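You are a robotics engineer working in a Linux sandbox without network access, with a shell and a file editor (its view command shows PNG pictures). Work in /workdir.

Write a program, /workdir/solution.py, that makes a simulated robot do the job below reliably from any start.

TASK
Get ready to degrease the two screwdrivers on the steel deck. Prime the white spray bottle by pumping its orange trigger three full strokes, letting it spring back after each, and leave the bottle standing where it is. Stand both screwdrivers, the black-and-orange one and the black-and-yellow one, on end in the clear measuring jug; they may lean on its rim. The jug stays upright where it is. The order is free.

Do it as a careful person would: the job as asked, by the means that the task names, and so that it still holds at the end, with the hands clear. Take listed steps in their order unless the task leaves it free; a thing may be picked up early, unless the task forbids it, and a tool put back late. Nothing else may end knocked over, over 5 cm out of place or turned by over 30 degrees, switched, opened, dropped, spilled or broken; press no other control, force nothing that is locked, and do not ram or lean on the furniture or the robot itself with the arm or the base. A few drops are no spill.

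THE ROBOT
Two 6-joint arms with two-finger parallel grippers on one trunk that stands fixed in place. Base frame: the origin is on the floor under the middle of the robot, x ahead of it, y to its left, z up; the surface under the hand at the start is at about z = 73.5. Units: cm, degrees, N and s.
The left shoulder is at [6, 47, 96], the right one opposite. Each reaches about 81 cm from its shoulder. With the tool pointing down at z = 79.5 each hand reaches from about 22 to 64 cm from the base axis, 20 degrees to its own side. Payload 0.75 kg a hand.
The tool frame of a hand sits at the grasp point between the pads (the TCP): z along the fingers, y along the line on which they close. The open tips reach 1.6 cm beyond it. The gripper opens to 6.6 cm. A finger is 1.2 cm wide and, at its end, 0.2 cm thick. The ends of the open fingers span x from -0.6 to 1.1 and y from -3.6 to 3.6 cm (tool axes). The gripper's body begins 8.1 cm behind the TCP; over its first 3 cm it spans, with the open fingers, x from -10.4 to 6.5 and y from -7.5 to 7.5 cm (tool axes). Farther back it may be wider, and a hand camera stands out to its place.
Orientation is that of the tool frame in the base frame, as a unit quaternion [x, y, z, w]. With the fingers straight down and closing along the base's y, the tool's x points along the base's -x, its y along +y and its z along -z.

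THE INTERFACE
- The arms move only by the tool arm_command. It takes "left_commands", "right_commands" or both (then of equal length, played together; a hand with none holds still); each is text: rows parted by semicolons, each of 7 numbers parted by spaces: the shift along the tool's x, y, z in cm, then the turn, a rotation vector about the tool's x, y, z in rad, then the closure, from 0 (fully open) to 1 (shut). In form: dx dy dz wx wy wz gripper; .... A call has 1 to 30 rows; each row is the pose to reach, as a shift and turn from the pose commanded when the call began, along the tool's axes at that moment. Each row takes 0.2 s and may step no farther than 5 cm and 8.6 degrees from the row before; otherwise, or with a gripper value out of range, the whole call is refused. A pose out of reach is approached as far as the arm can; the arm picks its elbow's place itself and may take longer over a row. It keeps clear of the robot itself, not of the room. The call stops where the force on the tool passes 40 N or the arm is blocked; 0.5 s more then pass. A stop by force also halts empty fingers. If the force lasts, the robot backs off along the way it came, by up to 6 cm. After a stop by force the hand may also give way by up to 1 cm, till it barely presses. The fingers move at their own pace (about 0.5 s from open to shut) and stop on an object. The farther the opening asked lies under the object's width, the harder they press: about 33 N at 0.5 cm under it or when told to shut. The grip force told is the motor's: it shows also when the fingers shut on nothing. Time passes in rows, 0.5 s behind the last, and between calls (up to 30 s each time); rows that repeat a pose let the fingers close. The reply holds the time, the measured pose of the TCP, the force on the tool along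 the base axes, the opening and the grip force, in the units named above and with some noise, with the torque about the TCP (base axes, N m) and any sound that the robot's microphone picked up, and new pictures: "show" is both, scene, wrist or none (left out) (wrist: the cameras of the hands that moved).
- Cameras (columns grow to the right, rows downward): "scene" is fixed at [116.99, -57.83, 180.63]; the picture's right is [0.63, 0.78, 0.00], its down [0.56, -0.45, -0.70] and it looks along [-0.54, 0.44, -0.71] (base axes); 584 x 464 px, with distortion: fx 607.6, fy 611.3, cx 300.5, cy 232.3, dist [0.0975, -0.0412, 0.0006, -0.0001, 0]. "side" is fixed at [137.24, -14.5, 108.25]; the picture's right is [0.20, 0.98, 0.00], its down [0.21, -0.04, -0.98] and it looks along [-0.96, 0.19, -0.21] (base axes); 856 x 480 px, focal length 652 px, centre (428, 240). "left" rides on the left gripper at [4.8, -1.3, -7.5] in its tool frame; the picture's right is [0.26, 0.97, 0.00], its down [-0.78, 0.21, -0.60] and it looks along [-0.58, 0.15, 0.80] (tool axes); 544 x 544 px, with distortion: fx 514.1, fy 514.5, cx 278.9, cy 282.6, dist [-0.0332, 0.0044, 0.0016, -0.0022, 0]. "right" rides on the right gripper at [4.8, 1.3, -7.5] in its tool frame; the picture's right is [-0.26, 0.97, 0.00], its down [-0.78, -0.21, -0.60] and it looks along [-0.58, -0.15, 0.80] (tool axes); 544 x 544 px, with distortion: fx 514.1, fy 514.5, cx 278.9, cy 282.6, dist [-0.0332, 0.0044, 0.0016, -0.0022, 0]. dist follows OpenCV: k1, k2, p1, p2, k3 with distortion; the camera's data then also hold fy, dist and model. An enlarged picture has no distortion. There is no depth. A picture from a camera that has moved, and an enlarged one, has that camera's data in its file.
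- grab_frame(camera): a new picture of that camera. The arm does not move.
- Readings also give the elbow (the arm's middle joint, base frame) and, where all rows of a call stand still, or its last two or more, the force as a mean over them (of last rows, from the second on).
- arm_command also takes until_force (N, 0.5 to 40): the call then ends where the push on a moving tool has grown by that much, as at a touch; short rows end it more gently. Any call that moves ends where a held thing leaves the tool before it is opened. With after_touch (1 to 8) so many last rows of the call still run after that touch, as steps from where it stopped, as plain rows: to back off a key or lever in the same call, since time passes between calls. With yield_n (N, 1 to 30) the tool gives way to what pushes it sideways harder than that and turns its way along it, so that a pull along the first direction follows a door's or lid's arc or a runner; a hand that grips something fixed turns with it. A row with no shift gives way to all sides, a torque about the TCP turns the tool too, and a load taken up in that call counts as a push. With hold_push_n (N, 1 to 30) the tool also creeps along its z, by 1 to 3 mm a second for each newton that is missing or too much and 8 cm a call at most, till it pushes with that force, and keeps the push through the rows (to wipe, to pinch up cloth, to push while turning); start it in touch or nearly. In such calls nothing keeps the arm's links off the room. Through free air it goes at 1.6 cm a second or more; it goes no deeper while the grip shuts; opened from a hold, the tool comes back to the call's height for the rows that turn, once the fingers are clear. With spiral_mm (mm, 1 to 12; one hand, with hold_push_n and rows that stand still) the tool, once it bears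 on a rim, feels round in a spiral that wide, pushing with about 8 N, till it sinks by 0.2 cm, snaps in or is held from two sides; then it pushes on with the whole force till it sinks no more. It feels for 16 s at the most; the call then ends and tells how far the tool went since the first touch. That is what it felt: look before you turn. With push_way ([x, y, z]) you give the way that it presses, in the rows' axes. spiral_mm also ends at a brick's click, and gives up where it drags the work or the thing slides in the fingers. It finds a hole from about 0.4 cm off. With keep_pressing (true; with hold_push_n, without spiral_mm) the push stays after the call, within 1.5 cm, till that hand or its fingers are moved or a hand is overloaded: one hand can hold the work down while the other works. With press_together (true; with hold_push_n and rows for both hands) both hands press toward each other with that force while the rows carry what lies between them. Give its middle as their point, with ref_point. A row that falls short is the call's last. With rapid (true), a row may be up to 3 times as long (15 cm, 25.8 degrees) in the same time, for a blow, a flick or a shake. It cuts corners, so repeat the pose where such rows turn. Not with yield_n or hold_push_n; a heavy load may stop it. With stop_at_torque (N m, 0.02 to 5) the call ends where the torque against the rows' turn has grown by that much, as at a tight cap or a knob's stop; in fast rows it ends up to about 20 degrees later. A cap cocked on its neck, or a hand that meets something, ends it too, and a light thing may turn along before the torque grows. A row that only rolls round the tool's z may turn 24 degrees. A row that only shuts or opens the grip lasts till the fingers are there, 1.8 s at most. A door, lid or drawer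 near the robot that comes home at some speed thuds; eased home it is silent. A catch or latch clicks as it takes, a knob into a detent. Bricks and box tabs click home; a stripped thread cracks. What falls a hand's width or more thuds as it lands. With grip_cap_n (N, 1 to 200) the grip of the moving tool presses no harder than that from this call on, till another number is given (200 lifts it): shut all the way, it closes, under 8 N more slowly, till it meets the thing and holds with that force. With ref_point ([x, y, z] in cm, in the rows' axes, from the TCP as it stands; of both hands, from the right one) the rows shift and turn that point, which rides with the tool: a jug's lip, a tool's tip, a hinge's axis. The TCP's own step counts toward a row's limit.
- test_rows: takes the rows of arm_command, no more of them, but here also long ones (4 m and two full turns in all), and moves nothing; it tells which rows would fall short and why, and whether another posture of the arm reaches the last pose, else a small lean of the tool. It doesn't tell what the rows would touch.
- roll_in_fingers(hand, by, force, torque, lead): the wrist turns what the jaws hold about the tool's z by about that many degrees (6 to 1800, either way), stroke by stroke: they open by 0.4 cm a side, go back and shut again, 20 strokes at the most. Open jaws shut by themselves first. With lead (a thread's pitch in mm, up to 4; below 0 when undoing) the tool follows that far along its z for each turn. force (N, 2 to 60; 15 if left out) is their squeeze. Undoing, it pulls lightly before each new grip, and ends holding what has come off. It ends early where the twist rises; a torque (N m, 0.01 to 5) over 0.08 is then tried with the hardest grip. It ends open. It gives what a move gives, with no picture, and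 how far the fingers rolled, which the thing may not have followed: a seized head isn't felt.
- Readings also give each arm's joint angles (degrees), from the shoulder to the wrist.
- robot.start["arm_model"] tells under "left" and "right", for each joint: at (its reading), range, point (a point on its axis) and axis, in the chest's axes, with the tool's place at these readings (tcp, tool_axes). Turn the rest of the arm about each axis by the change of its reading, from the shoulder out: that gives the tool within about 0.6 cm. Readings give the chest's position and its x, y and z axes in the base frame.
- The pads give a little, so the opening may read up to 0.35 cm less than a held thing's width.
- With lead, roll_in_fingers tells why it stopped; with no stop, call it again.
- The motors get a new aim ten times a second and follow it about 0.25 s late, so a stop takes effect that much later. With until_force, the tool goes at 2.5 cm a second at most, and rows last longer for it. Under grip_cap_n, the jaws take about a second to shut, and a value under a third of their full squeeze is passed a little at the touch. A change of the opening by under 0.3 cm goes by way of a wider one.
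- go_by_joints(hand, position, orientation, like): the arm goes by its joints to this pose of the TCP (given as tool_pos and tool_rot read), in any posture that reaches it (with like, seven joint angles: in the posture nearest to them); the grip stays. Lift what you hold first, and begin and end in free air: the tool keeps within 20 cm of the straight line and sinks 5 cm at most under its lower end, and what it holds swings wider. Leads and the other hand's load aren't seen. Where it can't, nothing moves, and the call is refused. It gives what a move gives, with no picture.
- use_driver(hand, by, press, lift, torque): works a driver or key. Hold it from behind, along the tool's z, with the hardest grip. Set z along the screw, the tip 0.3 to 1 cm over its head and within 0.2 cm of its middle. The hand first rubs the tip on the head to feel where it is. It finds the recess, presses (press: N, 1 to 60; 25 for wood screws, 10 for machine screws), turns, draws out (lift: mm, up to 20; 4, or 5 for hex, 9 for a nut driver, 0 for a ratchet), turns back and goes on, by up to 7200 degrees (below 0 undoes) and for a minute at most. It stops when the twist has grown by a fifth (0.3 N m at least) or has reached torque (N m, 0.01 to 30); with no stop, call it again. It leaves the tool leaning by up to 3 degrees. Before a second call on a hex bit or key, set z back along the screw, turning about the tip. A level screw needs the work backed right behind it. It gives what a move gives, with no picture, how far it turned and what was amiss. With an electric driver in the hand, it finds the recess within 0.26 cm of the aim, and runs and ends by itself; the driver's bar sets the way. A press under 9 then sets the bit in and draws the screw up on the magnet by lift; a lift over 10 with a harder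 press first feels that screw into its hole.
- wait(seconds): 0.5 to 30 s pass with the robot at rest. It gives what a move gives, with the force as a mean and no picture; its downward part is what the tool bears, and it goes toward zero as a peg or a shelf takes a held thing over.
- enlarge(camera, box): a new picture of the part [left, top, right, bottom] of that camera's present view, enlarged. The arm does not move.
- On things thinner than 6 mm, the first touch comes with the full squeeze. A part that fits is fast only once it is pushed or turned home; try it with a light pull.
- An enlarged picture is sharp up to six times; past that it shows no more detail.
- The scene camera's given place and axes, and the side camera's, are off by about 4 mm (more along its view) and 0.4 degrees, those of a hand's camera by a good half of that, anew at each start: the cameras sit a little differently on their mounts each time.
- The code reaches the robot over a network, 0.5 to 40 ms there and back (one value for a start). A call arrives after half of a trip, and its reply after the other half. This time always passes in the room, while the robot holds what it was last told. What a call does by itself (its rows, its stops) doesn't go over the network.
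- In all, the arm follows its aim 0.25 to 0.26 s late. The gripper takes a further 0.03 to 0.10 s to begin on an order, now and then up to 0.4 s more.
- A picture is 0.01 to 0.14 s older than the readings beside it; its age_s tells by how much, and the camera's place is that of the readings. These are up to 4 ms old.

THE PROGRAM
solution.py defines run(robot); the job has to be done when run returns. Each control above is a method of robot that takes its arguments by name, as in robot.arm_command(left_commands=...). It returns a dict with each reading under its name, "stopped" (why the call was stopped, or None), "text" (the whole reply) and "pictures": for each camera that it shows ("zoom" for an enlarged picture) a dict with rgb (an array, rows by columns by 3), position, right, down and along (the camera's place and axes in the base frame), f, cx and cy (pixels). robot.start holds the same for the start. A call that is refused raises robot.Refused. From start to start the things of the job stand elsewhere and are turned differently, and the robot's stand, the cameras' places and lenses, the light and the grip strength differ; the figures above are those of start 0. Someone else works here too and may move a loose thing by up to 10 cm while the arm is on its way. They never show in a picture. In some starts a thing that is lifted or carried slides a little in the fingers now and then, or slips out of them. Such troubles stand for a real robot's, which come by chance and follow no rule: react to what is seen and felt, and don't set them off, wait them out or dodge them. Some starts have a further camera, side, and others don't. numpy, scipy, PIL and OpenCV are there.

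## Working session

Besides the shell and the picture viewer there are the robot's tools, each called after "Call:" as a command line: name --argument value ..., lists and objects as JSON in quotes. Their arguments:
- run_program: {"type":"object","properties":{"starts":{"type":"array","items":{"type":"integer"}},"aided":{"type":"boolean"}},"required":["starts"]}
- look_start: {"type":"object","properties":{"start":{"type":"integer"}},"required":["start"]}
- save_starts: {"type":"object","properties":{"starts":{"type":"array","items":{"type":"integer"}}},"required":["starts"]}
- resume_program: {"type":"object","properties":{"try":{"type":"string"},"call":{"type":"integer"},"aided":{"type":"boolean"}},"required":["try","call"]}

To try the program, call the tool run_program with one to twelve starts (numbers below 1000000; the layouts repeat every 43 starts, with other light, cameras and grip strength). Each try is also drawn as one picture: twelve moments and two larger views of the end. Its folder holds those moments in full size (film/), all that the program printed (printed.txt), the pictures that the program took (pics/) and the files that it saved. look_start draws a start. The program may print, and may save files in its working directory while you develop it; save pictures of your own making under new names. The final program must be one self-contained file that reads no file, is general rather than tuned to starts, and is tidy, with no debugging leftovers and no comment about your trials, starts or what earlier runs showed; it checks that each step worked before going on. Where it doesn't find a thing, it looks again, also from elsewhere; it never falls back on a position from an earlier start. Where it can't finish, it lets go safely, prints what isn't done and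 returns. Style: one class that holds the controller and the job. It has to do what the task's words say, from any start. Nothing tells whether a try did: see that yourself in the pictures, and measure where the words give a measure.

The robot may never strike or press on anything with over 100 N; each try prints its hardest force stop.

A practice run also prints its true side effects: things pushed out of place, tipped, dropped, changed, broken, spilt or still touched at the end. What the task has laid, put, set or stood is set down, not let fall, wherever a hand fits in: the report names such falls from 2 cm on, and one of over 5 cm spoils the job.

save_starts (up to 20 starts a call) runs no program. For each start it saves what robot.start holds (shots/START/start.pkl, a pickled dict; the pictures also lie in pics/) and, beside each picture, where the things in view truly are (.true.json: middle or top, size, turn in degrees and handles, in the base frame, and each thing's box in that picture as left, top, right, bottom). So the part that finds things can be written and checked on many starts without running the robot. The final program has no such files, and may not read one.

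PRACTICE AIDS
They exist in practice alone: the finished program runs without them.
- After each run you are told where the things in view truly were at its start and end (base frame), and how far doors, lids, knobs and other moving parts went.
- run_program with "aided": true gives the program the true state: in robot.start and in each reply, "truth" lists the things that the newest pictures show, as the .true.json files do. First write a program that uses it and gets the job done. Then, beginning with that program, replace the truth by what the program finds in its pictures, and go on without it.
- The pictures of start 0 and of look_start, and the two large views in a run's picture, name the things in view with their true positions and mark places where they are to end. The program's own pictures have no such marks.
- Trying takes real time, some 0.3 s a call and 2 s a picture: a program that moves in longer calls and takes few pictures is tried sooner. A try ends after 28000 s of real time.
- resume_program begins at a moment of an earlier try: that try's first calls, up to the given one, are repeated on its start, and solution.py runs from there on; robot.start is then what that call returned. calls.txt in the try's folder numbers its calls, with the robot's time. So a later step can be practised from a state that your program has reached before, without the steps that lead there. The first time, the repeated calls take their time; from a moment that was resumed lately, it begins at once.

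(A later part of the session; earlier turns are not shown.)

```bash
cd /workdir && cat src/c_vision.py
```

```text
# ---------------------------------------------------------------- pictures

KEY = {'orange screwdriver': 'orange', 'yellow screwdriver': 'yellow', 'jug': 'pale blue', 'bottle': 'orange',
       'tape measure': 'dark'}
ANCHOR = {'orange screwdriver': 4.5 * X, 'yellow screwdriver': 4.5 * X, 'jug': 7 * Z, 'bottle': 21.9 * Z,
          'tape measure': 3.3 * Z}
WARM = ('orange', 'yellow')


def ramp(value, zero, one):
    return np.clip((value - zero) / (one - zero), 0, 1)


def camera_of(picture):
    """A pinhole view: the camera's pose, its lens and the picture without distortion."""
    frame = pose(picture['position'])
    frame[:3, :3] = Rotation.from_matrix(np.array([picture[k] for k in ('right', 'down', 'along')]).T).as_matrix()
    lens = np.array([[picture['f'], 0, picture['cx']], [0, picture.get('fy', picture['f']), picture['cy']], Z])
    rgb = np.ascontiguousarray(picture['rgb'], np.float32)
    seen = np.ones(rgb.shape[:2], np.float32)
    if picture.get('dist') is not None:
        rgb, seen = (cv2.undistort(image, lens, np.asarray(picture['dist'], float)) for image in (rgb, seen))
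    return {'pose': frame, 'lens': lens, 'rgb': rgb, 'seen': seen > 0.99}


def project(view, points):
    """Pixels and depths of points."""
    local = (np.asarray(points, float) - view['pose'][:3, 3]) @ view['pose'][:3, :3]
    return (local @ view['lens'].T)[..., :2] / np.maximum(local[..., 2:], 0.2), local[..., 2]


def pick(image, pixels, outside=0):
    """The image's values at the nearest pixels."""
    column, row = np.moveaxis(np.rint(np.clip(pixels, -1, 1e5)).astype(np.int32), -1, 0)
    height, width = image.shape[:2]
    inside = (column >= 0) & (column < width) & (row >= 0) & (row < height)
    return np.where(inside, image[row.clip(0, height - 1), column.clip(0, width - 1)], outside)


def deck_colour(view):
    """The colour in which this camera shows the bare deck."""
    pixels, depth = project(view, np.stack(np.broadcast_arrays(*np.ogrid[30:66, -55:75], DECK), -1).reshape(-1, 3))
    pixels = pixels[(depth > 5) & (pick(view['seen'], pixels) > 0)]
    colours = np.stack([pick(view['rgb'][..., k], pixels) for k in range(3)], -1)
    if len(colours) < 50:
        colours = view['rgb'].reshape(-1, 3)
    light = colours.mean(1)
    bright = light > 0.6 * np.percentile(light, 75)
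    return np.median(colours[bright] / light[bright, None], 0) * np.median(light[bright])


def classify(view, grey):
    """Adds a map for each colour to the view, and the smooth images in which edges are sought."""
    red, green, blue = np.moveaxis(cv2.GaussianBlur(view['rgb'], (0, 0), 0.8) / grey.astype(np.float32), -1, 0)
    light = (red + green + blue) / 3
    warmth = (red - blue) / (red + blue + 0.1)
    hue = (red - green) / np.maximum(red - blue, 1e-3)
    vivid = ramp(warmth, 0.18, 0.3) * ramp(light, 0.08, 0.16)
    deep_blue = ramp(warmth, -0.22, -0.3) * ramp(light, 0.1, 0.2)
    view['maps'] = {
        'orange': vivid * ramp(hue, 0.38, 0.48) * ramp(hue, 0.95, 0.85),
        'yellow': vivid * ramp(hue, 0.44, 0.34),
        'pale blue': ramp(warmth, -0.05, -0.1) * ramp(warmth, -0.3, -0.24) * ramp(light, 0.3, 0.5),
        'deep blue': deep_blue,
        'dark': np.maximum(ramp(light, 0.7, 0.5) * (1 - vivid), deep_blue),
        'white': ramp(light, 1.1, 1.4) * ramp(np.abs(warmth), 0.2, 0.1)}
    view['edges'] = {'warm': red - blue, 'light': 0.5 * np.log(light + 0.15)}
    return view


def draw(view, shape, frame):
    """Which part shows at each pixel (-1 for none), and each part's outline as indices of its points."""
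    parts = np.full(view['seen'].shape, -1, np.int16)
    placed = [place(frame, points) for _, points in shape]
    outlines = {}
    for k in np.argsort([-np.linalg.norm(points.mean(0) - view['pose'][:3, 3]) for points in placed]):
        pixels, depth = project(view, placed[k])
        front = np.flatnonzero(depth > 0.5)
        if len(front) >= 3:
            hull = front[cv2.convexHull(pixels[front].astype(np.float32), returnPoints=False).ravel()]
            cv2.fillConvexPoly(parts, np.rint(pixels[hull] * 8).astype(np.int32), int(k), shift=3)
            if len(front) == len(depth):
                outlines[k] = hull
    return parts, outlines


def mask(view, shape, frame):
    """Leaves out what this shape covers in the view."""
    view['seen'] &= cv2.dilate((draw(view, shape, frame)[0] >= 0).astype(np.uint8), np.ones((7, 7))) == 0


def contour(view, shape, frame, colours, count=260):
    """Points on the visible borders of these colours: (point, outward normal, inner colour, outer colour)."""
    parts, outlines = draw(view, shape, frame)
    names = np.array([str(colour) for colour, _ in shape] + ['ground'])
    found = [np.zeros((0, 3))], [np.zeros((0, 2))], [names[:0]], [names[:0]]
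    for k, hull in outlines.items():
        if names[k] not in colours:
            continue
        corners = shape[k][1][np.append(hull, hull[0])]
        pixels = project(view, place(frame, corners))[0]
        sides = np.diff(pixels, axis=0)
        run = np.append(0, np.cumsum(np.linalg.norm(sides, axis=1)))
        at = np.arange(0.7, run[-1], max(2.0, run[-1] / 600))
        side = np.searchsorted(run, at) - 1
        share = ((at - run[side]) / (run[side + 1] - run[side]))[:, None]
        points = corners[side] * (1 - share) + corners[side + 1] * share
        spots = project(view, place(frame, points))[0]
        normals = sides[side] @ [[0, -1], [1, 0]] / (run[side + 1] - run[side])[:, None]
        outer = names[pick(parts, spots + 2.5 * normals, -1)]
        keep = (pick(parts, spots - 1.2 * normals, -1) == k) & (outer != names[k]) & (outer != 'None')
        for reach in (-4, 0, 4):
            keep &= pick(view['seen'], spots + reach * normals) > 0
        for store, values in zip(found, (points, normals, np.full(len(at), names[k]), outer)):
            store.append(values[keep])
    found = [np.concatenate(store) for store in found]
    return [values[::max(1, len(values) // count)] for values in found]


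def edge_offsets(view, spots, normals, inner, outer, reach, by_region):
    """How far along each normal the picture's edge lies, and whether there is one."""
    steps = np.arange(-reach, reach + 1)
    lines = spots[:, None] + steps[:, None] * normals[:, None]
    offsets, sure = np.zeros(len(spots)), np.zeros(len(spots), bool)
    for inside, outside in set(zip(inner, outer)):
        chosen = (inner == inside) & (outer == outside)
        if by_region:
            if inside not in view['maps']:
                continue
            profile = (pick(view['maps'][inside], lines[chosen]) - 0.5) * pick(view['seen'], lines[chosen])
            total = np.cumsum(profile, 1)
            best = total.argmax(1)
            offsets[chosen] = steps[best] + 0.5
            sure[chosen] = (total.max(1) > 0.5) & (total.max(1) - total[:, -1] > 0.5)
            continue
        if inside in WARM or outside in WARM or inside == 'pale blue':
            image, sign = view['edges']['warm'], 1 if inside in WARM else -1
        else:
            image, sign = view['edges']['light'], 1 if inside == 'white' else -1
        profile = sign * map_coordinates(image, lines[chosen][..., ::-1].transpose(2, 0, 1), order=1, mode='nearest')
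        fall = profile[:, :-2] - profile[:, 2:]
        best = (fall * np.exp(-0.5 * (steps[1:-1] / reach) ** 2))[:, 1:-1].argmax(1) + 1
        before, peak, after = (fall[np.arange(len(best)), best + k] for k in (-1, 0, 1))
        offsets[chosen] = steps[best + 1] + np.clip((after - before) / (2 * (2 * peak - before - after) + 1e-9), -1, 1)
        sure[chosen] = (peak > 0.035) & (peak >= np.maximum(before, after))
    return offsets, sure


def fit(view, shape, build, spread, colours, first):
    """Fits the pose build(numbers) to the picture's edges. The numbers are expected within spread of zero.

    Edges are first sought up to so many pixels away. Gives the numbers and the share of the outline on an edge.
    """
    spread = np.asarray(spread, float)
    numbers, share = np.zeros(len(spread)), 0.0
    for reach in [int(np.clip(k * first, 7, 45)) for k in (1, 0.7, 0.45, 0.25)] + [6, 5, 4, 4]:
        points, normals, inner, outer = contour(view, shape, build(numbers), colours)
        if len(points) < 10:
            return numbers, 0.0
        spots = project(view, place(build(numbers), points))[0]
        offsets, sure = edge_offsets(view, spots, normals, inner, outer, reach, reach > 6)
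        slopes = np.stack([((project(view, place(build(numbers + 1e-3 * nudge), points))[0] - spots) * normals).sum(1)
                           for nudge in np.diag(spread)], 1) * 1e3
        step, noise = np.zeros(len(spread)), max(1.2, reach / 4)
        for _ in range(5):
            weights = sure / (1 + ((offsets - slopes @ step) / noise) ** 2) / (2.5 * noise) ** 2
            step = np.linalg.solve(slopes.T @ (weights[:, None] * slopes) + np.eye(len(spread)),
                                   slopes.T @ (weights * offsets) - numbers / spread)
        numbers = numbers + step * spread
        share = float(np.mean(sure & (np.abs(offsets - slopes @ step) < 3)))
    return numbers, share


def agreement(view, shape, frame, key):
    """How well the picture shows the shape's key colour at this pose (1 at best), and the share of it in view."""
    parts = draw(view, shape, frame)[0]
    keyed, dark, label = (np.isin(parts, [k for k, (colour, _) in enumerate(shape) if colour == wanted])
                          for wanted in (key, 'dark', 'label'))
    own = keyed & view['seen']
    if own.sum() < 12:
        return 0.0, 0.0
    width = 2 * max(2, int(0.12 * np.sqrt(own.sum()))) + 1
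    around = (cv2.dilate(own.astype(np.uint8), np.ones((width, width))) > 0) & ~keyed & ~label & view['seen']
    score = view['maps'][key][own].mean() - 0.7 * view['maps'][key][around].sum() / max(around.sum(), 1)
    if (dark & view['seen']).any():
        score = min(score, view['maps']['dark'][dark & view['seen']].mean() + 0.2)
    if key == 'dark':
        score *= ramp(view['maps']['deep blue'][own].mean(), 0.005, 0.03)
    points = np.vstack([(corners + corners.mean(0)) / 2 for colour, corners in shape if colour == key])
    pixels, depth = project(view, place(frame, points))
    return float(score), float(np.mean((depth > 1) & (pick(view['seen'], pixels) > 0)))


def match(view, name, build, spread, search, shape=None):
    """Fits a thing within search (cm) of build(0). A sighting holds its pose, the numbers, a score and the share
    of it that is in view."""
    shape, key = shape or SHAPES[name], KEY[name]
    depth = project(view, place(build(np.zeros(len(spread))), ANCHOR[name]))[1]
    colours = (key, 'dark', 'steel') if name in DRIVERS else (key,)
    numbers, share = fit(view, shape, build, spread, colours, search * view['lens'][0, 0] / max(depth, 1))
    fill, shown = agreement(view, shape, build(numbers), key)
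    return {'pose': build(numbers), 'numbers': numbers, 'score': min((fill + share) / 2, fill + 0.15), 'shown': shown}


def track(view, name, frame, shift, turn, shape=None):
    """Fits a thing that lies within about shift and turn of a pose."""
    anchor = place(frame, ANCHOR[name])
    return match(view, name, lambda numbers: pose(anchor + numbers[:3], numbers[3:]) @ pose(-anchor) @ frame,
                 [shift] * 3 + [turn] * 3, 1.5 * shift, shape)


def probes(name):
    """Points of a thing with the colour that they show from any side, and a weight."""
    key = KEY[name]
    if name in DRIVERS:
        return ([((x, 0, 0), key, 1.0) for x in (-4.0, 3.9, 5.0)] + [((x, 0, 0), 'dark', 0.4) for x in (-2, 0, 2)]
                + [((x, 0, 0), key, -0.5) for x in (-6.5, -1.5, 1.5, 7.5)]
                + [((x, 0, 0), 'dark', 0.1) for x in (8, 10, 12, 14)]
                + [((x, y, 0), key, -0.2) for x in (-4, 4.5) for y in (-3, 3)])
    if name == 'jug':
        return [(point, key, 1.0) for point in lathe([(0.6, 4.2), (7, 4.8), (13.9, 5.4)], sides=12)]
    if name == 'bottle':
        return ([((x, 0, z), key, 1.0) for x, z in ((-5.2, 26), (-4.1, 20.8), (-4.2, 22.2), (-1, 21.9), (1, 21.9))]
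                + [((x, 0, z), key, -0.7) for x, z in ((-1.5, 26), (2.5, 25.5), (0, 18), (0, 15), (-6.5, 21), (4, 20))]
                + [((x, 0, z), 'white', 0.2) for x, z in ((-2, 26.5), (1.5, 26.5), (0, 15), (-2, 12.5), (2, 12.5))])
    return ([((x, y, z), key, 1.0) for x, z in ((-3, 0.6), (3, 0.6), (0, 6), (-2.5, 4.5), (2.5, 4.5)) for y in (-1, 1)]
            + [((x, y, z), key, -0.3) for x, y, z in lathe([(0, 6.5), (7.5, 5)], sides=6)])


def probe_scores(view, probe_list, frames):
    """For each pose, how well the probes match."""
    points, colours, weights = zip(*probe_list)
    pixels, depth = project(view, place(frames, points))
    known = (depth > 1) * pick(view['seen'], pixels)
    return sum(weight * known[:, k] * pick(view['maps'][colour], pixels[:, k])
               for k, (colour, weight) in enumerate(zip(colours, weights))) / sum(w for w in weights if w > 0)


def candidates(view, name, centre, reach, count=3):
    """The best distinct resting states (x, y, yaw) within reach (in x and y) of centre."""
    step = 0.7 if name == 'tape measure' else 0.5
    grid = np.stack(np.meshgrid(*(np.arange(c - r, c + r + step, step) for c, r in zip(centre, reach))), -1)
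    grid = grid.reshape(-1, 2)
    height = place(resting(name, 0, 0, 0), ANCHOR[name])[2]
    pixels, depth = project(view, np.column_stack([grid, np.full(len(grid), height)]))
    seeds = view['maps'][KEY[name]] * view['seen']
    if name == 'tape measure':
        width = int(7 * view['lens'][0, 0] / max(np.median(depth), 25)) + 1
        seeds = seeds * cv2.dilate(view['maps']['deep blue'], np.ones((width, width)))
    grid = grid[(depth > 1) & (pick(seeds, pixels) > 0.4)]
    if not len(grid):
        return []
    grid = grid[::1 + len(grid) // 3000]
    yaws = rad({'jug': [0], 'tape measure': range(0, 180, 15), 'bottle': range(0, 360, 10)}.get(name, range(0, 360, 6)))
    frames = np.repeat([resting(name, 0, 0, yaw) for yaw in yaws], len(grid), 0)
    frames[:, :2, 3] = np.tile(grid, (len(yaws), 1)) - (frames[:, :3, :3] @ ANCHOR[name])[:, :2]
    scores = probe_scores(view, probes(name), frames)
    states = np.column_stack([frames[:, :2, 3], np.repeat(yaws, len(grid))])
    found = []
    while len(found) < count and scores.max() > 0.3:
        best = states[scores.argmax()]
        alike = (np.linalg.norm(states[:, :2] - best[:2], axis=1) < 3) & (np.abs(wrap(states[:, 2] - best[2])) < 0.8)
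        top = states[alike & (scores > scores.max() - 0.02)]
        found.append(np.append(top[:, :2].mean(0), best[2] + wrap(top[:, 2] - best[2]).mean()))
        scores[alike] = 0
    return found


def seek(view, name, frames, shape):
    """Fits a screwdriver that is off the deck, from the likeliest of these poses, whose height is about right."""
    frames, key = np.array(frames), KEY[name]
    pixels, depth = project(view, place(frames, [points.mean(0) for colour, points in shape if colour == key]))
    blobs = cv2.GaussianBlur(view['maps'][key] * view['seen'], (0, 0), view['lens'][0, 0] / max(depth.mean(), 20))
    likely = frames[np.argsort(-pick(blobs, pixels).sum(1))[:40]]
    first = max(likely, key=lambda frame: agreement(view, shape, frame, key)[0])
    middle = first[:3, 3]
    return match(view, name, lambda numbers: pose(middle + numbers[:3], numbers[3:]) @ pose(-middle) @ first,
                 [1.5, 1.5, 0.5] + [rad(4)] * 3, 1.0, shape)


def sight_standing(view, name, jug):
    """The best sighting of the part of a screwdriver that stands out of the jug."""
    tips = [np.zeros(2)] + [point[:2] for point in lathe([(0, 2), (0, 4)], sides=8)]
    frames = [standing(name, jug, tip, side) for tip in tips for side in rad(np.arange(0, 360, 10))]
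    top = [SHAPES[name][0], ('dark', lathe([(-2.95, 1.64), (-0.8, 1.66)], X, 0.96)),
           (None, lathe([(-0.8, 1.66), (3.4, 1.23)], X, 0.96))]
    return seek(view, name, frames, top)


def sight_rim(view, jug):
    """The best sighting of the jug from close above, near this pose; None if too little of its outline shows."""
    body, found = SHAPES['jug'][:1], []
    for shift in (0 * X, 3 * X, -3 * X, 3 * Y, -3 * Y):
        seen = track(view, 'jug', shifted(jug, shift), 1.2, rad(1.5), body)
        if len(contour(view, body, seen['pose'], (KEY['jug'],))[0]) > 45:
            found.append((seen['score'] - 0.02 * gap(jug, seen['pose'])[0], seen))
    return max(found, key=lambda pair: pair[0])[1] if found else None


def handle_evidence(view, frame):
    """For each of JUG_YAWS, how much of the jug's handle shows there (or is missing) beside its body."""
    body = cv2.dilate((draw(view, SHAPES['jug'][:1], frame)[0] >= 0).astype(np.uint8), np.ones((3, 3))) > 0
    points = [(7, 0, 13.1), (8.3, 0, 13.1)] + [(9.5, 0, z) for z in np.arange(4.0, 13)]
    pixels, depth = project(view, place(frame @ turned(Z, JUG_YAWS - heading(frame[:3, 0])), points))
    evidence = (view['maps']['pale blue'] - 0.25 * (1 - view['maps']['dark'])) * (view['seen'] & ~body)
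    return (pick(evidence, pixels) * (depth > 1)).sum(1)


def sight(view, name, centre=(49, -8), reach=(25, 62)):
    """The best sighting of a resting thing in one view, or None. It also holds the state (x, y, yaw).

    A hand's camera may be higher or lower and tilted about the tool; the sighting's pose takes that in.
    """
    best, pivot = None, view.get('pivot')
    for state in candidates(view, name, centre, reach, 1 if name == 'jug' else 3):
        def build(numbers, state=state):
            frame = resting(name, *(state + numbers[:3]))
            if pivot is None:
                return frame
            return pose(pivot + numbers[3] * Z, np.append(numbers[4:], 0)) @ pose(-pivot) @ frame

        spread = [2, 2, 1e-6 if name == 'jug' else 0.2] + ([] if pivot is None else [1.0, rad(3), rad(3)])
        found = match(view, name, build, spread, 1.2, SHAPES['jug'][:1] if name == 'jug' else None)
        if best is None or found['score'] > best['score']:
            best = dict(found, state=state + found['numbers'][:3])
    if best and name == 'jug':
        best['handle'] = handle_evidence(view, best['pose'])
    return best
```

```bash
cd /workdir && cat src/a_head.py src/b_shapes.py src/d_arm.py
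```

```text
"""Prime the spray bottle and stand both screwdrivers in the measuring jug.

Lengths are in cm and angles in radians. A pose is a 4 x 4 matrix in the base frame.
"""
import itertools

import cv2
import numpy as np
from scipy.ndimage import map_coordinates
from scipy.spatial import ConvexHull, cKDTree
from scipy.spatial.transform import Rotation

DECK = 73.5
X, Y, Z = np.eye(3)
rad = np.radians


# ---------------------------------------------------------------- poses

def pose(position=(0, 0, 0), turn=(0, 0, 0)):
    """A pose from a position and a rotation vector."""
    result = np.eye(4)
    result[:3, :3] = cv2.Rodrigues(np.asarray(turn, float))[0]
    result[:3, 3] = position
    return result


def turned(axis, angles):
    """Turns about an axis, one pose for each angle."""
    angles = np.asarray(angles, float)
    result = np.tile(np.eye(4), angles.shape + (1, 1))
    result[..., :3, :3] = Rotation.from_rotvec(np.outer(angles, axis)).as_matrix().reshape(angles.shape + (3, 3))
    return result


def shifted(frame, shift):
    """The pose moved along the base axes."""
    result = frame.copy()
    result[..., :3, 3] += shift
    return result


def place(frame, points):
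    """Points given in a pose's own axes, in the base frame. With many poses, one set for each."""
    origin = frame[:3, 3] if frame.ndim == 2 else frame[..., None, :3, 3]
    return np.asarray(points, float) @ np.swapaxes(frame[..., :3, :3], -1, -2) + origin


def inverse(frame):
    result = np.eye(4)
    result[:3, :3] = frame[:3, :3].T
    result[:3, 3] = -frame[:3, :3].T @ frame[:3, 3]
    return result


def turn_of(frame):
    return Rotation.from_matrix(frame[:3, :3]).as_rotvec()


def between(first, second, shares):
    """Poses on the straight way from one pose to another."""
    step = inverse(first) @ second
    return np.array([first @ pose(share * step[:3, 3], share * turn_of(step)) for share in shares])


def heading(vector):
    return np.arctan2(vector[1], vector[0])


def wrap(angle):
    return (angle + np.pi) % (2 * np.pi) - np.pi


def gap(first, second):
    """The distance and the angle between two poses."""
    step = inverse(first) @ second
    return np.linalg.norm(step[:3, 3]), np.linalg.norm(turn_of(step))


# ---------------------------------------------------------------- shapes
# A shape is a list of convex parts, each a colour and its corner points. A colour of None only hides.

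def lathe(profile, along=Z, squash=1.0, sides=32):
    """Rings of (station, radius) about an axis."""
    angle = np.arange(sides) * 2 * np.pi / sides
    ring = np.outer(np.cos(angle), np.roll(along, 1)) + squash * np.outer(np.sin(angle), np.roll(along, 2))
    return np.vstack([station * along + radius * ring for station, radius in profile])


def slab(outline, half):
    """An outline in x and z, drawn out to both sides in y."""
    return np.array([(x, y, z) for x, z in outline for y in (-half, half)], float)


def driver_shape(colour, reach):
    """The origin is the middle of the handle and x points to the tip, which lies at reach."""
    return [(colour, lathe([(-4.6, 0.55), (-4.3, 1.22), (-3.8, 1.57), (-2.95, 1.64)], X, 0.96)),
            ('dark', lathe([(-2.95, 1.64), (-1.5, 1.68), (0.4, 1.62), (1.9, 1.52), (3.4, 1.23)], X, 0.96)),
            (colour, lathe([(3.4, 1.23), (4.9, 1.29), (5.4, 1.25), (5.8, 0.75)], X, 0.96)),
            ('steel', lathe([(5.8, 0.29), (reach - 1.6, 0.29)], X, sides=12)),
            ('dark', lathe([(reach - 1.6, 0.29), (reach - 0.4, 0.29), (reach, 0.1)], X, sides=12))]


def bottle_shape(pull=0.0):
    """The origin is the middle of the foot and x points from the nozzle to the back of the head."""
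    swing = pose((-3.2, 0, 24.8), -pull * Y) @ pose((3.2, 0, -24.8))
    return [('label', lathe([(0, 5.1), (0.8, 5.5), (9.7, 5.5)], squash=0.53)),
            ('white', np.vstack([lathe([(9.7, 5.5), (11.5, 5.2)], squash=0.53), lathe([(18.2, 1.45)])])),
            ('white', lathe([(18.2, 1.4), (21.0, 1.35)])),
            ('orange', lathe([(21.0, 1.63), (22.8, 1.63)])),
            ('orange', lathe([(22.8, 1.08), (23.8, 1.08)])),
            ('orange', place(swing, slab([(-4.67, 22.27), (-4.0, 22.27), (-3.9, 20.27), (-4.37, 20.27)], 0.63))),
            ('orange', place(swing, slab([(-4.67, 22.27), (-4.0, 22.27), (-3.2, 24.5), (-4.02, 24.7)], 0.63))),
            ('orange', slab([(-5.75, 25.3), (-4.5, 25.3), (-4.5, 26.8), (-5.75, 26.8)], 0.73)),
            ('white', slab([(-4.4, 24.9), (-1.1, 24.0), (1.7, 23.9), (3.5, 25.0), (3.1, 26.2), (2.3, 26.9),
                            (-4.2, 27.0)], 1.2)),
            ('white', slab([(1.7, 23.9), (3.3, 22.7), (3.9, 23.5), (3.5, 25.0)], 1.2))]


def finger_shape(opening):
    """The fingers in the tool frame: their tapered ends, then their roots."""
    tip = [(x, y, 1.59) for x in (0.83, -0.16) for y in (0, 0.15)]
    middle = [(x, y, -2.64) for x in (1.63, -1.64) for y in (0.39, 2.16)]
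    root = [(x, y, z) for x in (2.7, -2.7) for y in (0.55, 2.7) for z in (-4.8, -6.0)]
    return [(colour, (np.array(points) + opening / 2 * Y) * (1, side, 1))
            for colour, points in (('dark', tip + middle), (None, middle + root)) for side in (1, -1)]


REACH = {'orange screwdriver': 15.8, 'yellow screwdriver': 16.8}
DRIVERS = tuple(REACH)
JUG_HEIGHT, JUG_RIM, JUG_FOOT, JUG_FLOOR = 14.5, 5.95, 4.8, 0.4
JUG_YAWS = rad(np.arange(0, 360, 5))
STROKE = rad(20)
SHAPES = {
    'bottle': bottle_shape(),
    # The origin is the middle of the foot and x points to the handle.
    'jug': [('pale blue', lathe([(0, JUG_FOOT), (JUG_HEIGHT, JUG_RIM)], sides=48)),
            ('pale blue', slab([(-7.2, 14.5), (-5.0, 14.5), (-5.0, 11.0)], 0.5)),
            ('pale blue', slab([(5.8, 13.6), (9.0, 13.6), (9.9, 12.6), (5.8, 12.6)], 0.95)),
            ('pale blue', slab([(9.0, 12.6), (10.0, 12.6), (10.0, 3.4), (9.0, 3.4)], 0.95))],
    'orange screwdriver': driver_shape('orange', REACH['orange screwdriver']),
    'yellow screwdriver': driver_shape('yellow', REACH['yellow screwdriver']),
    'tape measure': [('dark', slab([(-3.5, 0), (3.5, 0), (3.5, 3.4), (2.4, 5.8), (0, 6.7), (-2.4, 5.8),
                                    (-3.5, 3.4)], 1.6))]}


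def resting(name, x, y, yaw):
    """The pose of a thing that rests on the deck. A screwdriver lies with its tip a little down."""
    frame = pose((x, y, DECK), (0, 0, yaw))
    return frame @ pose((0, 0, 1.52), (0, rad(2.5), 0)) if name in DRIVERS else frame


def moved(name, first, second, far):
    """Whether two poses of a resting thing differ by more than far, or by a turn that matters as much."""
    distance, angle = gap(first, second)
    return distance > far or (name in DRIVERS + ('bottle',) and angle > rad(6) * far)


def standing(name, jug, tip, side, short=0.0):
    """The pose of a screwdriver with its tip at an offset from the jug's middle, leaning toward the rim at the
    heading side, short of it by so much. It is the upright pose turned the shortest way."""
    top = (JUG_RIM - 1.85 - short) * np.array([np.cos(side), np.sin(side), 0]) + JUG_HEIGHT * Z
    foot = np.append(tip, JUG_FLOOR)
    swing = np.cross(Z, (top - foot) / np.linalg.norm(top - foot))
    swing *= np.arcsin(np.linalg.norm(swing)) / max(np.linalg.norm(swing), 1e-9)
    return pose(jug[:3, 3] + foot, swing) @ pose(REACH[name] * Z, np.pi / 2 * Y)


def skin(shape):
    """Points about a centimetre apart all over a shape."""
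    cloud = []
    for _, points in shape:
        for corners in points[ConvexHull(points).simplices]:
            count = int(np.linalg.norm(corners - np.roll(corners, 1, 0), axis=1).max() / 0.7) + 1
            cloud.append(np.array([(i, j, count - i - j) for i in range(count + 1)
                                   for j in range(count + 1 - i)]) @ corners / count)
    cloud = np.vstack(cloud)
    return cloud[np.unique(np.rint(cloud / 0.7), axis=0, return_index=True)[1]]


SKINS = {name: skin(shape) for name, shape in SHAPES.items() if name != 'jug'}
SKINS['jug'] = lathe([(z, np.interp(z, (0, JUG_HEIGHT), (JUG_FOOT, JUG_RIM)))
                      for z in np.linspace(0, JUG_HEIGHT, 16)], sides=40)
JUG_TRIM = skin(SHAPES['jug'][1:])


# ---------------------------------------------------------------- arms

HANDS = ('left', 'right')
SIDE = {'left': 1, 'right': -1}
SHOULDER = {hand: np.array([6.0, 47 * SIDE[hand], 96]) for hand in HANDS}
READING_SIGN = {'left': np.array([-1, 1, 1, -1, 1, -1]), 'right': np.ones(6)}
UPPER_ARM, FOREARM, HAND_LENGTH, WIDEST = np.array([5.955, 0, 30]), 30.0, 19.98, 6.6
# The joints' ranges, less the straight elbow and the straight wrist, near which the tool is hard to steer.
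LOWEST, HIGHEST = rad([[-175, -104, 20, -175, 10, -175], [175, 70, 172, 175, 126, 175]])
# About how far the hand's farthest part moves for each radian of a joint.
LEVER = np.array([50, 45, 38, 20, 24, 14])


def links(hand, joints):
    """The poses of the elbow, the wrist and the tool."""
    angle = np.moveaxis(np.asarray(joints, float), -1, 0)
    elbow = pose(SHOULDER[hand]) @ turned(Z, angle[0]) @ turned(Y, angle[1]) @ pose(UPPER_ARM)
    wrist = elbow @ turned(Y, angle[2]) @ pose(FOREARM * Z)
    return elbow, wrist, wrist @ turned(Z, angle[3]) @ turned(Y, angle[4]) @ turned(Z, angle[5]) @ pose(HAND_LENGTH * Z)


def joints_for(hand, frames):
    """The joint angles for tool poses. A pose out of reach gets a straight elbow, which is out of range."""
    x, y, z = np.moveaxis(frames[..., :3, 3] - HAND_LENGTH * frames[..., :3, 2] - SHOULDER[hand], -1, 0)
    upper, crank = np.linalg.norm(UPPER_ARM), np.arctan2(UPPER_ARM[0], UPPER_ARM[2])
    bend = np.arccos(np.clip((x * x + y * y + z * z - upper ** 2 - FOREARM ** 2) / (2 * upper * FOREARM), -1, 1))
    swing = np.arctan2(y, x)
    lift = np.arctan2(np.hypot(x, y), z) - np.arctan2(FOREARM * np.sin(bend), upper + FOREARM * np.cos(bend)) - crank
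    rest = turned(Y, -lift - bend - crank) @ turned(Z, -swing) @ frames
    return np.stack([swing, lift, bend + crank, np.arctan2(rest[..., 1, 2], rest[..., 0, 2]),
                     np.arccos(np.clip(rest[..., 2, 2], -1, 1)), np.arctan2(rest[..., 2, 1], -rest[..., 2, 0])], -1)


def leeway(joints):
    """How far the nearest joint is from the end of its range."""
    return np.minimum(joints - LOWEST, HIGHEST - joints).min(-1)


def sweep(corners, step):
    """Joint angles along straight legs through the corners, about step (cm) apart."""
    legs = [np.linspace(first, second, int(np.linalg.norm((second - first) * LEVER) / step) + 2)[1:]
            for first, second in zip(corners, corners[1:])]
    return np.vstack([corners[0]] + legs)


def finger_balls(opening):
    """Balls (x, y, z, radius) in the tool frame that fill the fingers."""
    one = [(0.33, 0.15, 1.1, 0.55), (0.2, 0.45, 0, 0.9), (0.1, 0.85, -1.4, 1.25), (0.7, 1.3, -3, 1.25),
           (-0.7, 1.3, -3, 1.25), (1.4, 1.6, -5, 1.5), (-1.4, 1.6, -5, 1.5), (0, 1.6, -6.5, 1.9)]
    return np.array([(x, side * (y + opening / 2), z, radius) for x, y, z, radius in one for side in (1, -1)])


def hand_balls(hand):
    """The same for the rest of the hand: rail, plate, camera, motor housing, body and wrist."""
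    return np.array([(0, y, -8.5, 2.3) for y in (-6, -3, 0, 3, 6)]
                    + [(x, y, -8.5, 1.8) for x in (-2.2, 2.2) for y in (-3.5, 0, 3.5)]
                    + [(5.3, -1.3 * SIDE[hand], -8.4, 2.0), (3.5, 0, -10.5, 2.0), (-5.5, 0, -11.3, 2.7)]
                    + [(x, y, -11.3, 2.5) for x in (-7, -9.2) for y in (-1, 1)]
                    + [(-0.5, 0, z, 3.6) for z in (-12, -15, -18, -21)])


def driver_balls(name, in_hand):
    """The same for a screwdriver that has this pose in the tool frame."""
    stations = np.array([(x, 1.7) for x in (-3.2, -1.5, 0.3, 2)] + [(x, 1.4) for x in (3.5, 4.8)]
                        + [(x, 0.4) for x in np.linspace(6.5, REACH[name] - 0.4, 7)])
    return np.column_stack([place(in_hand, np.outer(stations[:, 0], X)), stations[:, 1]])


def arm_balls(hand, joints, carried):
    """The centres, in the base frame, and the radii of the balls that the tool carries and those of the arm."""
    elbow, _, tool = links(hand, joints)
    upper = SHOULDER[hand] + np.linspace(0.2, 1, 5)[:, None] * (elbow[..., None, :3, 3] - SHOULDER[hand])
    lower = place(elbow @ turned(Y, np.asarray(joints)[..., 2]), np.outer(np.linspace(5, 26, 6), Z))
    return (np.concatenate([place(tool, carried[:, :3]), lower, upper], -2),
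            np.concatenate([carried[:, 3], np.full(6, 3.8), np.full(5, 5.0)]))


def clearance(centres, radii, tree, floor=DECK, most=6.0):
    """For each set of balls, its least distance from the points in the tree, the deck, the robot's own stand
    and the post at the deck's left end."""
    x, y, z = np.moveaxis(centres, -1, 0)
    room = np.minimum.reduce([z - floor, np.maximum(x - 19, z - 88), np.maximum(30 - x, 66 - y), np.hypot(x, y) - 6,
                              tree.query(centres, distance_upper_bound=most + radii.max())[0]])
    return np.minimum((room - radii).min(-1), most)


def blocked_view(eye, points, centres, radii):
    """For each set of balls and its points, the share of the points that the balls hide from the eye."""
    rays = points - eye
    length = np.linalg.norm(rays, axis=-1)[..., None]
    along = (rays / length) @ np.swapaxes(centres - eye, -1, -2)
    aside = ((centres - eye) ** 2).sum(-1)[..., None, :] - along ** 2
    return ((aside < radii ** 2) & (along < length)).any(-1).mean(-1)


def grip_on(way, tilt, roll, station, opening):
    """The tool's pose in the frame of a lying screwdriver, with the fingertips just above the deck.

    The tool's x points to the tip (way 1) or the butt (way -1), and the fingers lean toward the tip by tilt.
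    """
    grip = pose(turn=roll * X) @ pose(turn=(np.pi - tilt) * Y) @ pose(turn=(way > 0) * np.pi * Z)
    tips = place(grip, np.vstack([points for _, points in finger_shape(opening)]))
    rise = max(0.55 - 1.52 - tips[:, 2].min(), 0) / grip[2, 2]
    return shifted(grip, station * X + rise * grip[:3, 2])


# ---------------------------------------------------------------- planning

HOVER = JUG_HEIGHT + 3.0
RELEASE_OPENING = 5.2


def route(hand, start, goal, carried, tree):
    """Corners, as joint angles, of a short way that keeps clear of things; None if there is none."""
    def judge(corners):
        path = sweep(corners, 2.5)
        room = clearance(*arm_balls(hand, path, carried), tree)
        length = np.linalg.norm(np.diff(path, axis=0) * LEVER, axis=1).sum()
        if room.min() < min(2.0, room[0] - 0.3, room[-1] - 0.3):
            return np.inf
        return length + 4 * (np.maximum(4.5 - room, 0) ** 2).sum()

    def raised(joints):
        tool = links(hand, joints)[2]
        inward = (SHOULDER[hand] - tool[:3, 3]) * (0.15, 0.15, 0)
        found = joints_for(hand, np.array([shifted(tool, k * inward + up * Z) for k in (0, 1) for up in (8, 18)]))
        found = joints + wrap(found - joints)
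        return [[]] + [[via] for via in found[leeway(found) > 0]]

    ways = [[start] + first + last + [goal] for first in raised(start) for last in raised(goal)]
    costs = [judge(way) for way in ways]
    chance = np.random.default_rng(0)
    for attempt in range(400):
        if attempt >= 60 and min(costs) < np.inf:
            break
        way = ways[np.argmin(costs)] if min(costs) < np.inf else ways[chance.integers(len(ways))]
        if len(way) < 5:
            leg = chance.integers(1, len(way))
            via = way[leg - 1] + chance.uniform(0.2, 0.8) * (way[leg] - way[leg - 1])
            via = via + chance.uniform(0.1, 0.6) * chance.normal((0, -0.5, -0.3, 0, 0, 0), (1, 0.7, 0.7, 1.5, 1, 1.5))
            ways.append(way[:leg] + [np.clip(via, LOWEST + 0.05, HIGHEST - 0.05)] + way[leg:])
            costs.append(judge(ways[-1]) + 3 * (len(way) - 1))
    return ways[np.argmin(costs)] if min(costs) < np.inf else None


def rate_poses(hand, tools, carried, tree):
    """For each sequence of tool poses: the joints' least leeway and the hand's least clearance."""
    joints = joints_for(hand, tools)
    spare = np.where(np.abs(np.diff(joints, axis=-2)).max((-1, -2)) < 1.5, leeway(joints).min(-1), -1)
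    room = np.full(len(tools), -9.0)
    if (spare > 0).any():
        room[spare > 0] = clearance(*arm_balls(hand, joints[spare > 0], carried), tree, DECK - 2.5).min(-1)
    return spare, room


def grasp_stops(grip):
    """The tool's poses on the way to a grip: from where the camera sees all of the handle, to the grip itself."""
    look = 7 if grip[0, 0] > 0 else 4
    return np.array([grip @ pose(offset) for offset in ((look, 0, -12), (1, 0, -5), (0, 0, -2.5), (0, 0, 0))])


def grasp_options(hand, lying, tree):
    """Grips on a lying screwdriver that the hand can reach, each as (merit, grip, opening)."""
    options = []
    for opening in (WIDEST, 5.4):
        kinds = list(itertools.product((-1, 1), rad([-15, 0, 15, 28, 40]), rad([0, -10, 10]), (-1.8, -0.6)))
        grips = np.array([grip_on(*kind, opening) for kind in kinds])
        tools = lying @ np.array([grasp_stops(grip) for grip in grips])
        spare, room = rate_poses(hand, tools, np.vstack([finger_balls(opening), hand_balls(hand)]), tree)
        body = hand_balls(hand)
        room = np.minimum(room, (place(tools[:, -1], body[:, :3])[..., 2] - body[:, 3]).min(-1) - DECK)
        for (way, tilt, roll, station), grip, slack, free in zip(kinds, grips, spare, room):
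            if slack > rad(3) and free > 0.3:
                merit = (1.5 * min(free, 2.5) + min(slack / rad(20), 1) - 3 * abs(roll) - 1.5 * abs(tilt - rad(10))
                         - 0.6 * way - 0.3 * (station + 1.8) + 0.4 * (opening - WIDEST))
                options.append((merit, grip, opening))
    return options


def stand_option(hand, name, in_hand, jug, tree, neighbour, eye):
    """The best way to stand a held screwdriver in the jug, as (merit, tip, side, spin), or None.

    in_hand is its pose in the tool frame, neighbour a tree of what is in the jug, eye a camera that should see it.
    """
    leans = [(place(pose(turn=side * Z), (along, across, 0))[:2], side) for side in rad(np.arange(0, 360, 30))
             for along, across in ((-1.0, 0), (-0.3, 1.5), (-0.3, -1.5))]
    spins = rad(np.arange(0, 360, 15))
    stands = np.array([standing(name, jug, tip, side, 0.5) for tip, side in leans])
    own = driver_balls(name, np.eye(4))
    apart = np.full(len(stands), 2.5)
    if neighbour is not None:
        for up in np.arange(0, HOVER, 1.5):
            distance = neighbour.query(place(shifted(stands, up * Z), own[:, :3]))[0]
            apart = np.minimum(apart, (distance - own[:, 3]).min(-1))
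    drivers = (stands[:, None] @ turned(X, spins)).reshape(-1, 4, 4)
    tool = drivers @ inverse(in_hand)
    tools = np.stack([shifted(tool, up * Z) for up in (HOVER, 9, 4, 0)]
                     + [shifted(tool @ pose(-back * Z), 0.4 * back * Z) for back in (3, 7)], 1)
    carried = np.vstack([finger_balls(RELEASE_OPENING), hand_balls(hand)])
    spare, room = rate_poses(hand, tools, carried, tree)
    good = np.flatnonzero((spare > rad(3)) & (room > 0.3))
    if not len(good):
        return None
    marks = place(shifted(drivers[good], HOVER * Z), np.outer((-4, 3.5, 5, 9, 14), X))
    hidden = blocked_view(eye, marks, *arm_balls(hand, joints_for(hand, tools[good, 0]), carried))
    lean = good // len(spins)
    merit = (1.5 * np.minimum(room[good], 2.5) + np.minimum(spare[good] / rad(20), 1) + 1.2 * apart[lean]
             - 2.5 * hidden - 0.2 * (lean % 3 > 0))
    best = good[merit.argmax()]
    return (merit.max(), *leans[best // len(spins)], spins[best % len(spins)])


def lay_options(hand, name, in_hand, tree):
    """Free places on the deck where the hand can lay the screwdriver that it holds, the roomiest first."""
    spots = np.array([resting(name, x, y, yaw) for x in (39, 45, 51, 57) for y in range(-48, 36, 7)
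                      for yaw in rad(np.arange(0, 360, 30))])
    spots = spots[np.abs(place(spots, REACH[name] * X[None])[:, 0, 0] - 49) < 15]
    tool = spots @ inverse(in_hand)
    tools = np.stack([shifted(tool, 8 * Z), tool, tool @ pose(-5 * Z)], 1)
    carried = np.vstack([finger_balls(RELEASE_OPENING), hand_balls(hand), driver_balls(name, in_hand)])
    spare, room = rate_poses(hand, tools, carried, tree)
    own = driver_balls(name, np.eye(4))
    apart = np.minimum(tree.query(place(spots, own[:, :3]))[0].min(-1), 10)
    good = np.flatnonzero((spare > rad(5)) & (room > 1) & (apart > 4))
    return spots[good[np.argsort(-apart[good] - 5 * np.minimum(spare[good], 0.4))]]
```

```bash
cd /workdir && sed -n 275,382p src/e_job.py; cat dev/tail.py; cat dev/tr.sh; cat dev/show.py; cat dev/logs.py; cat dev/edit.py
```

```text
        if agreed:
            self.bias[hand] = self.things[agreed[0]][:3, 3] - frames[agreed[0]][:3, 3]
        for name, seen in sightings.items():
            if name not in agreed and (name == target or name not in anchors & self.in_view):
                self.note(name, shifted(frames[name], self.bias[hand]), seen)
                if name != target and name in anchors:
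                    del self.surveyed[name]
        for name in self.unaccounted() if 'jug' in sightings else []:
            jug = sightings['jug']['pose']
            seen = sight_standing(view, name, jug)
            if seen['score'] > LIKELY:
                self.note(name, shifted(seen['pose'], self.things['jug'][:3, 3] - jug[:3, 3]))
        return sightings

    def search(self, names):
        """Looks at the deck, and then from above with the hands' cameras while any of these things is missing."""
        self.survey()
        for hand, x, y, way in VANTAGES:
            if self.missing & set(names) and not self.held[hand]:
                self.park(OTHER[hand])
                self.travel(hand, pose((x, y, 106), rad(way) * Z) @ pose(turn=np.pi * Y))
                self.look_from(hand)

    def locate(self, *names):
        self.search(names)
        for name in self.missing & set(names):
            self.forget(name)
            raise RuntimeError(f'the {name} was not found')

    def approach(self, hand, name, stops, opening=WIDEST):
        """Takes the hand to the first of these poses in a thing's frame, and sees from there that the others can
        still be reached. Gives the thing's pose in that arm's own terms."""
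        expected = self.things[name]
        self.park(OTHER[hand])
        self.travel(hand, expected @ stops[0])
        self.survey()
        seen = self.look_from(hand, name).get(name)
        if seen is None and not moved(name, expected, self.things[name], 2):
            self.missing.add(name)
        if seen is None or moved(name, expected, seen['pose'], 5):
            raise RuntimeError(f'the {name} is not where it was')
        carried = np.vstack([finger_balls(opening), hand_balls(hand)])
        if rate_poses(hand, (self.things[name] @ stops)[None], carried, self.obstacles(hand, name))[1] < 0.2:
            raise RuntimeError(f'the way to the {name} is no longer free')
        self.way_out[hand] = [self.tool(hand)]
        return seen['pose']

    def follow_thing(self, hand, name, frame):
        """The pose of a thing that the hand's camera has just seen at about this one."""
        seen = track(self.hand_view(hand), name, frame, 0.8, rad(2))
        if seen['score'] < LIKELY:
            raise RuntimeError(f'the {name} was lost from sight')
        return seen['pose']

    # ------------------------------------------------------------ the bottle

    def plan_pumping(self):
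        """The hand and its pose in the bottle's frame, with the trigger and the collar between the fingers."""
        kinds = list(itertools.product((-1, 1), rad([0, 12, 24])))
        grips = np.array([pose(PUMP_POINT, way * np.pi / 2 * Z) @ pose(turn=(np.pi / 2 + pitch) * Y)
                          @ pose(turn=np.pi * Z) for way, pitch in kinds])
        tools = np.stack([self.things['bottle'] @ grips @ pose(offset) for offset in PUMP_APPROACH], 1)
        options = []
        for hand in HANDS:
            spare, room = rate_poses(hand, tools, self.carried(hand), self.obstacles(hand, 'bottle'))
            options += [(min(free, 3) + min(slack / rad(20), 1) - 2 * pitch, hand, grip)
                        for (_, pitch), grip, slack, free in zip(kinds, grips, spare, room)
                        if slack > rad(3) and free > 0.5]
        if not options:
            raise RuntimeError('no hand can reach the trigger')
        return max(options, key=lambda option: option[0])[1:]

    def see_head(self, hand, bottle):
        """The bottle's pose, shifted to where the hand's camera sees its head."""
        return shifted(bottle, place(self.follow_thing(hand, 'bottle', bottle), PUMP_POINT) - place(bottle, PUMP_POINT))

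    def reach_trigger(self, hand, grip):
        """Leads the open fingers round the trigger by the hand's camera, and gives the bottle's pose as seen."""
        bottle = self.approach(hand, 'bottle', np.array([grip @ pose(offset) for offset in PUMP_APPROACH]))
        self.glide(hand, bottle @ grip @ pose(PUMP_APPROACH[1]), pace=1.0, within=0.6)
        bottle = self.follow_thing(hand, 'bottle', bottle)
        self.way_out[hand].insert(0, self.tool(hand))
        for offset in PUMP_APPROACH[2:-1]:
            self.glide(hand, bottle @ grip @ pose(offset), pace=1.0, within=(0.25, 0.12, 0.4))
            bottle = self.see_head(hand, bottle)
        self.glide(hand, bottle @ grip @ pose(PUMP_APPROACH[-1]), pace=0.5, within=(0.4, 0.25, 0.4))
        return self.centre_on_trigger(hand, bottle, grip)

    def centre_on_trigger(self, hand, bottle, grip):
        """Sets the open fingers so that neither touches the bottle, which may have crept and lean on one."""
        for _ in range(8):
            self.way_out[hand] = self.way_from_trigger(bottle, grip)
            bottle = self.see_head(hand, bottle)
            off = place(inverse(bottle), self.tool(hand)[:3, 3]) - PUMP_POINT
            if np.all(np.abs(off) < (0.17, 0.45, 0.25)):
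                break
            self.glide(hand, bottle @ grip, pace=0.5, within=(0.22, 0.13, 0.4))
        return bottle

    def squeeze(self, hand, bottle, grip, closures):
        """Works the fingers while the hand shifts and rolls, so that one stays on the collar and the other
        follows the trigger's arc."""
        shares = np.clip((np.array(closures) - 0.1) / 0.22, 0, 1)
        tools = np.array([bottle @ pose(COLLAR_BACK, -rad(2.5) * share * Y) @ pose(0.75 * share * X - COLLAR_BACK)
                          @ grip for share in shares])
        if self.follow(hand, joints_for(hand, tools), closures, may_stop=True):
            self.follow(hand, joints_for(hand, tools[-3:]), closures[-3:], may_stop=True)
            self.set_opening(hand, WIDEST * (1 - closures[-1]))


# ================================================================ practice harness
import pickle, traceback, time
np.set_printoptions(precision=2, suppress=True, linewidth=200)
LOG = []
TRACE = open('trace.txt', 'w')
_print = print
def say(*a): _print(*a, file=TRACE, flush=True)
def print(*a): _print(*a); say(*a)
def _strip(reply):
    r = {k: v for k, v in reply.items() if k != 'pictures'}
    r['pictures'] = {c: dict({k: v for k, v in p.items() if k != 'rgb'}, png=cv2.imencode('.png', np.asarray(p['rgb'])[..., ::-1])[1].tobytes())
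                     for c, p in (reply.get('pictures') or {}).items()}
    return r
DEPTH = [0]
def _wrap_fn(name, thing_of):
    inner = globals()[name]
    def outer(view, *a, **k):
        DEPTH[0] += 1
        try: r = inner(view, *a, **k)
        finally: DEPTH[0] -= 1
        if DEPTH[0] == 0:
            thing = thing_of(a)
            LOG.append((name, thing, r and {k: v for k, v in r.items()}, view['pose'], ()))
            if r and (name != 'sight' or r['score'] > 0.4):
                say('   ', name, thing, 'score %.2f shown %.2f' % (r['score'], r['shown']), r['pose'][:3, 3], 'yaw %.0f' % np.degrees(heading(r['pose'][:3, 0])), r['numbers'][:3], np.degrees(r['numbers'][3:]) if name != 'sight' else '')
        return r
    globals()[name] = outer
for _n in ('sight', 'track', 'seek', 'sight_standing', 'match'): _wrap_fn(_n, lambda a: a[0])
_wrap_fn('sight_rim', lambda a: 'jug')
class Dev(Job):
    n = 0
    told = {}
    def call(self, control, **arguments):
        reply = super().call(control, **arguments)
        self.n += 1
        LOG.append(('call', control, arguments, _strip(reply), self.n))
        if control != 'arm_command': say('#%d' % self.n, control, arguments.get('camera'))
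        if reply.get('stopped'): print('#%d STOP' % self.n, reply['stopped'][:110])
        for t in reply.get('truth') or []:
            if control != 'arm_command' and 'battery' not in t['name']:
                line = (t['name'], t.get('centre'), t.get('yaw'), t.get('tilt'), t.get('foot_top_z'), t.get('handles'), t.get('now'))
                if self.told.get(t['name']) != line: say('      truth', *[x for x in line if x is not None])
                self.told[t['name']] = line
        if reply.get('heard'): say('HEARD', reply['heard'])
        return reply
    def follow(self, hand, path, closures=None, learn=False, **options):
        try:
            return super().follow(hand, path, closures, learn, **options)
        finally:
            goal = links(hand, path[-1])[2]; tool = self.tool(hand)
            say('#%d t%.0f' % (self.n, self.reading['time_s']), hand[0], len(path), tool[:3, 3], 'miss', tool[:3, 3] - goal[:3, 3], 'o', self.opening(hand), self.reading[hand + '_gripper_force'], 'F', self.reading[hand + '_wrist_force'])
    def see_load(self, hand):
        before = self.held[hand][1]; r = super().see_load(hand); d = inverse(before) @ self.held[hand][1]
        say('    load', self.held[hand][1][:3, 3], 'change', d[:3, 3], np.degrees(turn_of(d)))
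        if np.linalg.norm(d[:3, 3]) > 0.7 or np.linalg.norm(turn_of(d)[1:]) > 0.15: print('#%d slid' % self.n, d[:3, 3].round(1), np.degrees(turn_of(d)).round())
        return r
    def see_error(self, hand, error):
        e = super().see_error(hand, error)
        if e is not None:
            d = inverse(e) @ self.tool(hand) @ self.held[hand][1]
            say('    error', e[:3, :3] @ self.things['jug'][:3, 3] + e[:3, 3] - self.things['jug'][:3, 3], 'handle-jug', d[:3, 3] - self.things['jug'][:3, 3])
            LOG.append(('error', self.held[hand][0], dict(rel=d[:3, 3] - self.things['jug'][:3, 3], axis=d[:3, 0]), None, ()))
        return e
    def pick_up(self, name):
        m, h, g, o = self.plan_grasp(name, self.things[name]) or (0, '-', np.eye(4), 0)
        print('#%d pick' % self.n, name[:6], h, 'm %.1f way %d tilt %d roll %d g %.1f o %.1f' % (m, np.sign(g[0,0]), np.degrees(np.arcsin(g[0,2])), np.degrees(np.arcsin(g[1,2])), g[0,3], o))
        return super().pick_up(name)
    def touch_down(self, hand, goal):
        super().touch_down(hand, goal)
        say('    touched at', self.tool(hand)[2, 3] - goal[2, 3])
        if self.robot.start.get('truth'): self.scene_view()
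    def attempt(self, step, *arguments):
        say('STEP', step.__name__, [a for a in arguments if isinstance(a, str)])
        ok = super().attempt(step, *arguments)
        if not ok: print('  (at #%d in %s)' % (self.n, step.__name__))
        return ok
    def search(self, names):
        n = self.n; super().search(names)
        if any(e[0] == 'call' and e[4] > n and e[2].get('camera') in HANDS for e in LOG): print('#%d searched' % self.n, [x[:6] for x in names], 'missing', self.missing)
def run(robot):
    job = Dev(robot)
    LOG.append(('call', 'start', {}, _strip(robot.start), 0))
    try:
        MAIN(job)
    except Exception:
        print(traceback.format_exc())
    finally:
        say('mounts', {h: np.array(m).round(2).tolist() for h, m in job.mounts.items()})
        say('leads', {h: np.degrees(m) for h, m in job.trim.items()})
        pickle.dump(LOG, open('log.pkl', 'wb'))
def MAIN(job):
    job.run()
#!/bin/bash
# tr.sh rundir from to
awk -v a=$2 -v b=$3 '/^#[0-9]+/{n=substr($1,2)+0} n>=a&&n<=b' /workdir/runs/$1/trace.txt | grep -v -E "^#[0-9]+ enlarge|battery|${SKIP:-zzz}" | cut -c1-${4:-190}
exec(open('/workdir/dev/logs.py').read())
ims=[];lab=[];cache={}
for a in sys.argv[3:]:
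    r,ns=a.split(':')
    C,G=load_run(r)
    for n in map(int,ns.split(',')):
        v=view_of(C,G,n); F=[f for f in C[n]['fits'] if f[0]!='error' and f[2] and f[2]['score']>0.25]
        ims.append(overlay(v,[(f[1],f[2]['pose']) for f in F])); lab.append(r[3:]+' #%d '%n+' '.join('%s %.2f'%(f[1][:3],f[2]['score']) for f in F))
sheet(ims,'/workdir/v/s1.png',int(sys.argv[1]),int(sys.argv[2]),lab)
import sys,pickle,glob,json,os
for f in sorted(glob.glob('/workdir/src/*.py')): exec(open(f).read())
np.set_printoptions(precision=2,suppress=True,linewidth=200)
sys.path.insert(0,'/workdir/dev')
from sheet import sheet
exec(open('/workdir/dev/vis0.py').read().split('from sheet import sheet')[1])
exec(open('/workdir/dev/vis1.py').read().split('\n',1)[1])
def load_run(n):
    d='/workdir/runs/'+n; L=pickle.load(open(d+'/log.pkl','rb')); calls={}; state={}
    for e in L:
        if e[0]=='call':
            r=e[3]
            for p in r['pictures'].values(): p['rgb']=cv2.imdecode(np.frombuffer(p['png'],np.uint8),1)[...,::-1]
            state={**state,**r}; calls[e[4]]=dict(state,control=e[1],args=e[2],pictures=r['pictures'],fits=[],own=r)
            last=e[4]
        else: calls[last]['fits'].append(e)
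    greys={c:deck_colour(camera_of(p)) for c,p in calls[0]['pictures'].items()}
    return calls,greys
def view_of(calls,greys,n,mount=None):
    c=calls[n]; cam=c['args']['camera']
    if cam in HANDS and c['control']=='grab_frame':
        F=[f[3] for f in c['fits'] if f[3] is not None]
        if F and mount is None: mount=-tool_of(c,cam)[:3,:3].T@(F[0][:3,3]-np.array(c['pictures'][cam]['position']))
        return hand_view(c,cam,greys[cam],mount)
    return classify(camera_of(list(c['pictures'].values())[0]),greys[cam])
class F:
    def __init__(s,p): s.p='/workdir/src/'+p; s.s=open(s.p).read()
    def rep(s,a,b):
        assert s.s.count(a)==1,(s.s.count(a),a)
        s.s=s.s.replace(a,b)
    def span(s,a,b,new):
        assert s.s.count(a)==1,(s.s.count(a),a)
        i=s.s.index(a); j=s.s.index(b,i+1); s.s=s.s[:i]+new+s.s[j:]
    def save(s): open(s.p,'w').write(s.s)
```

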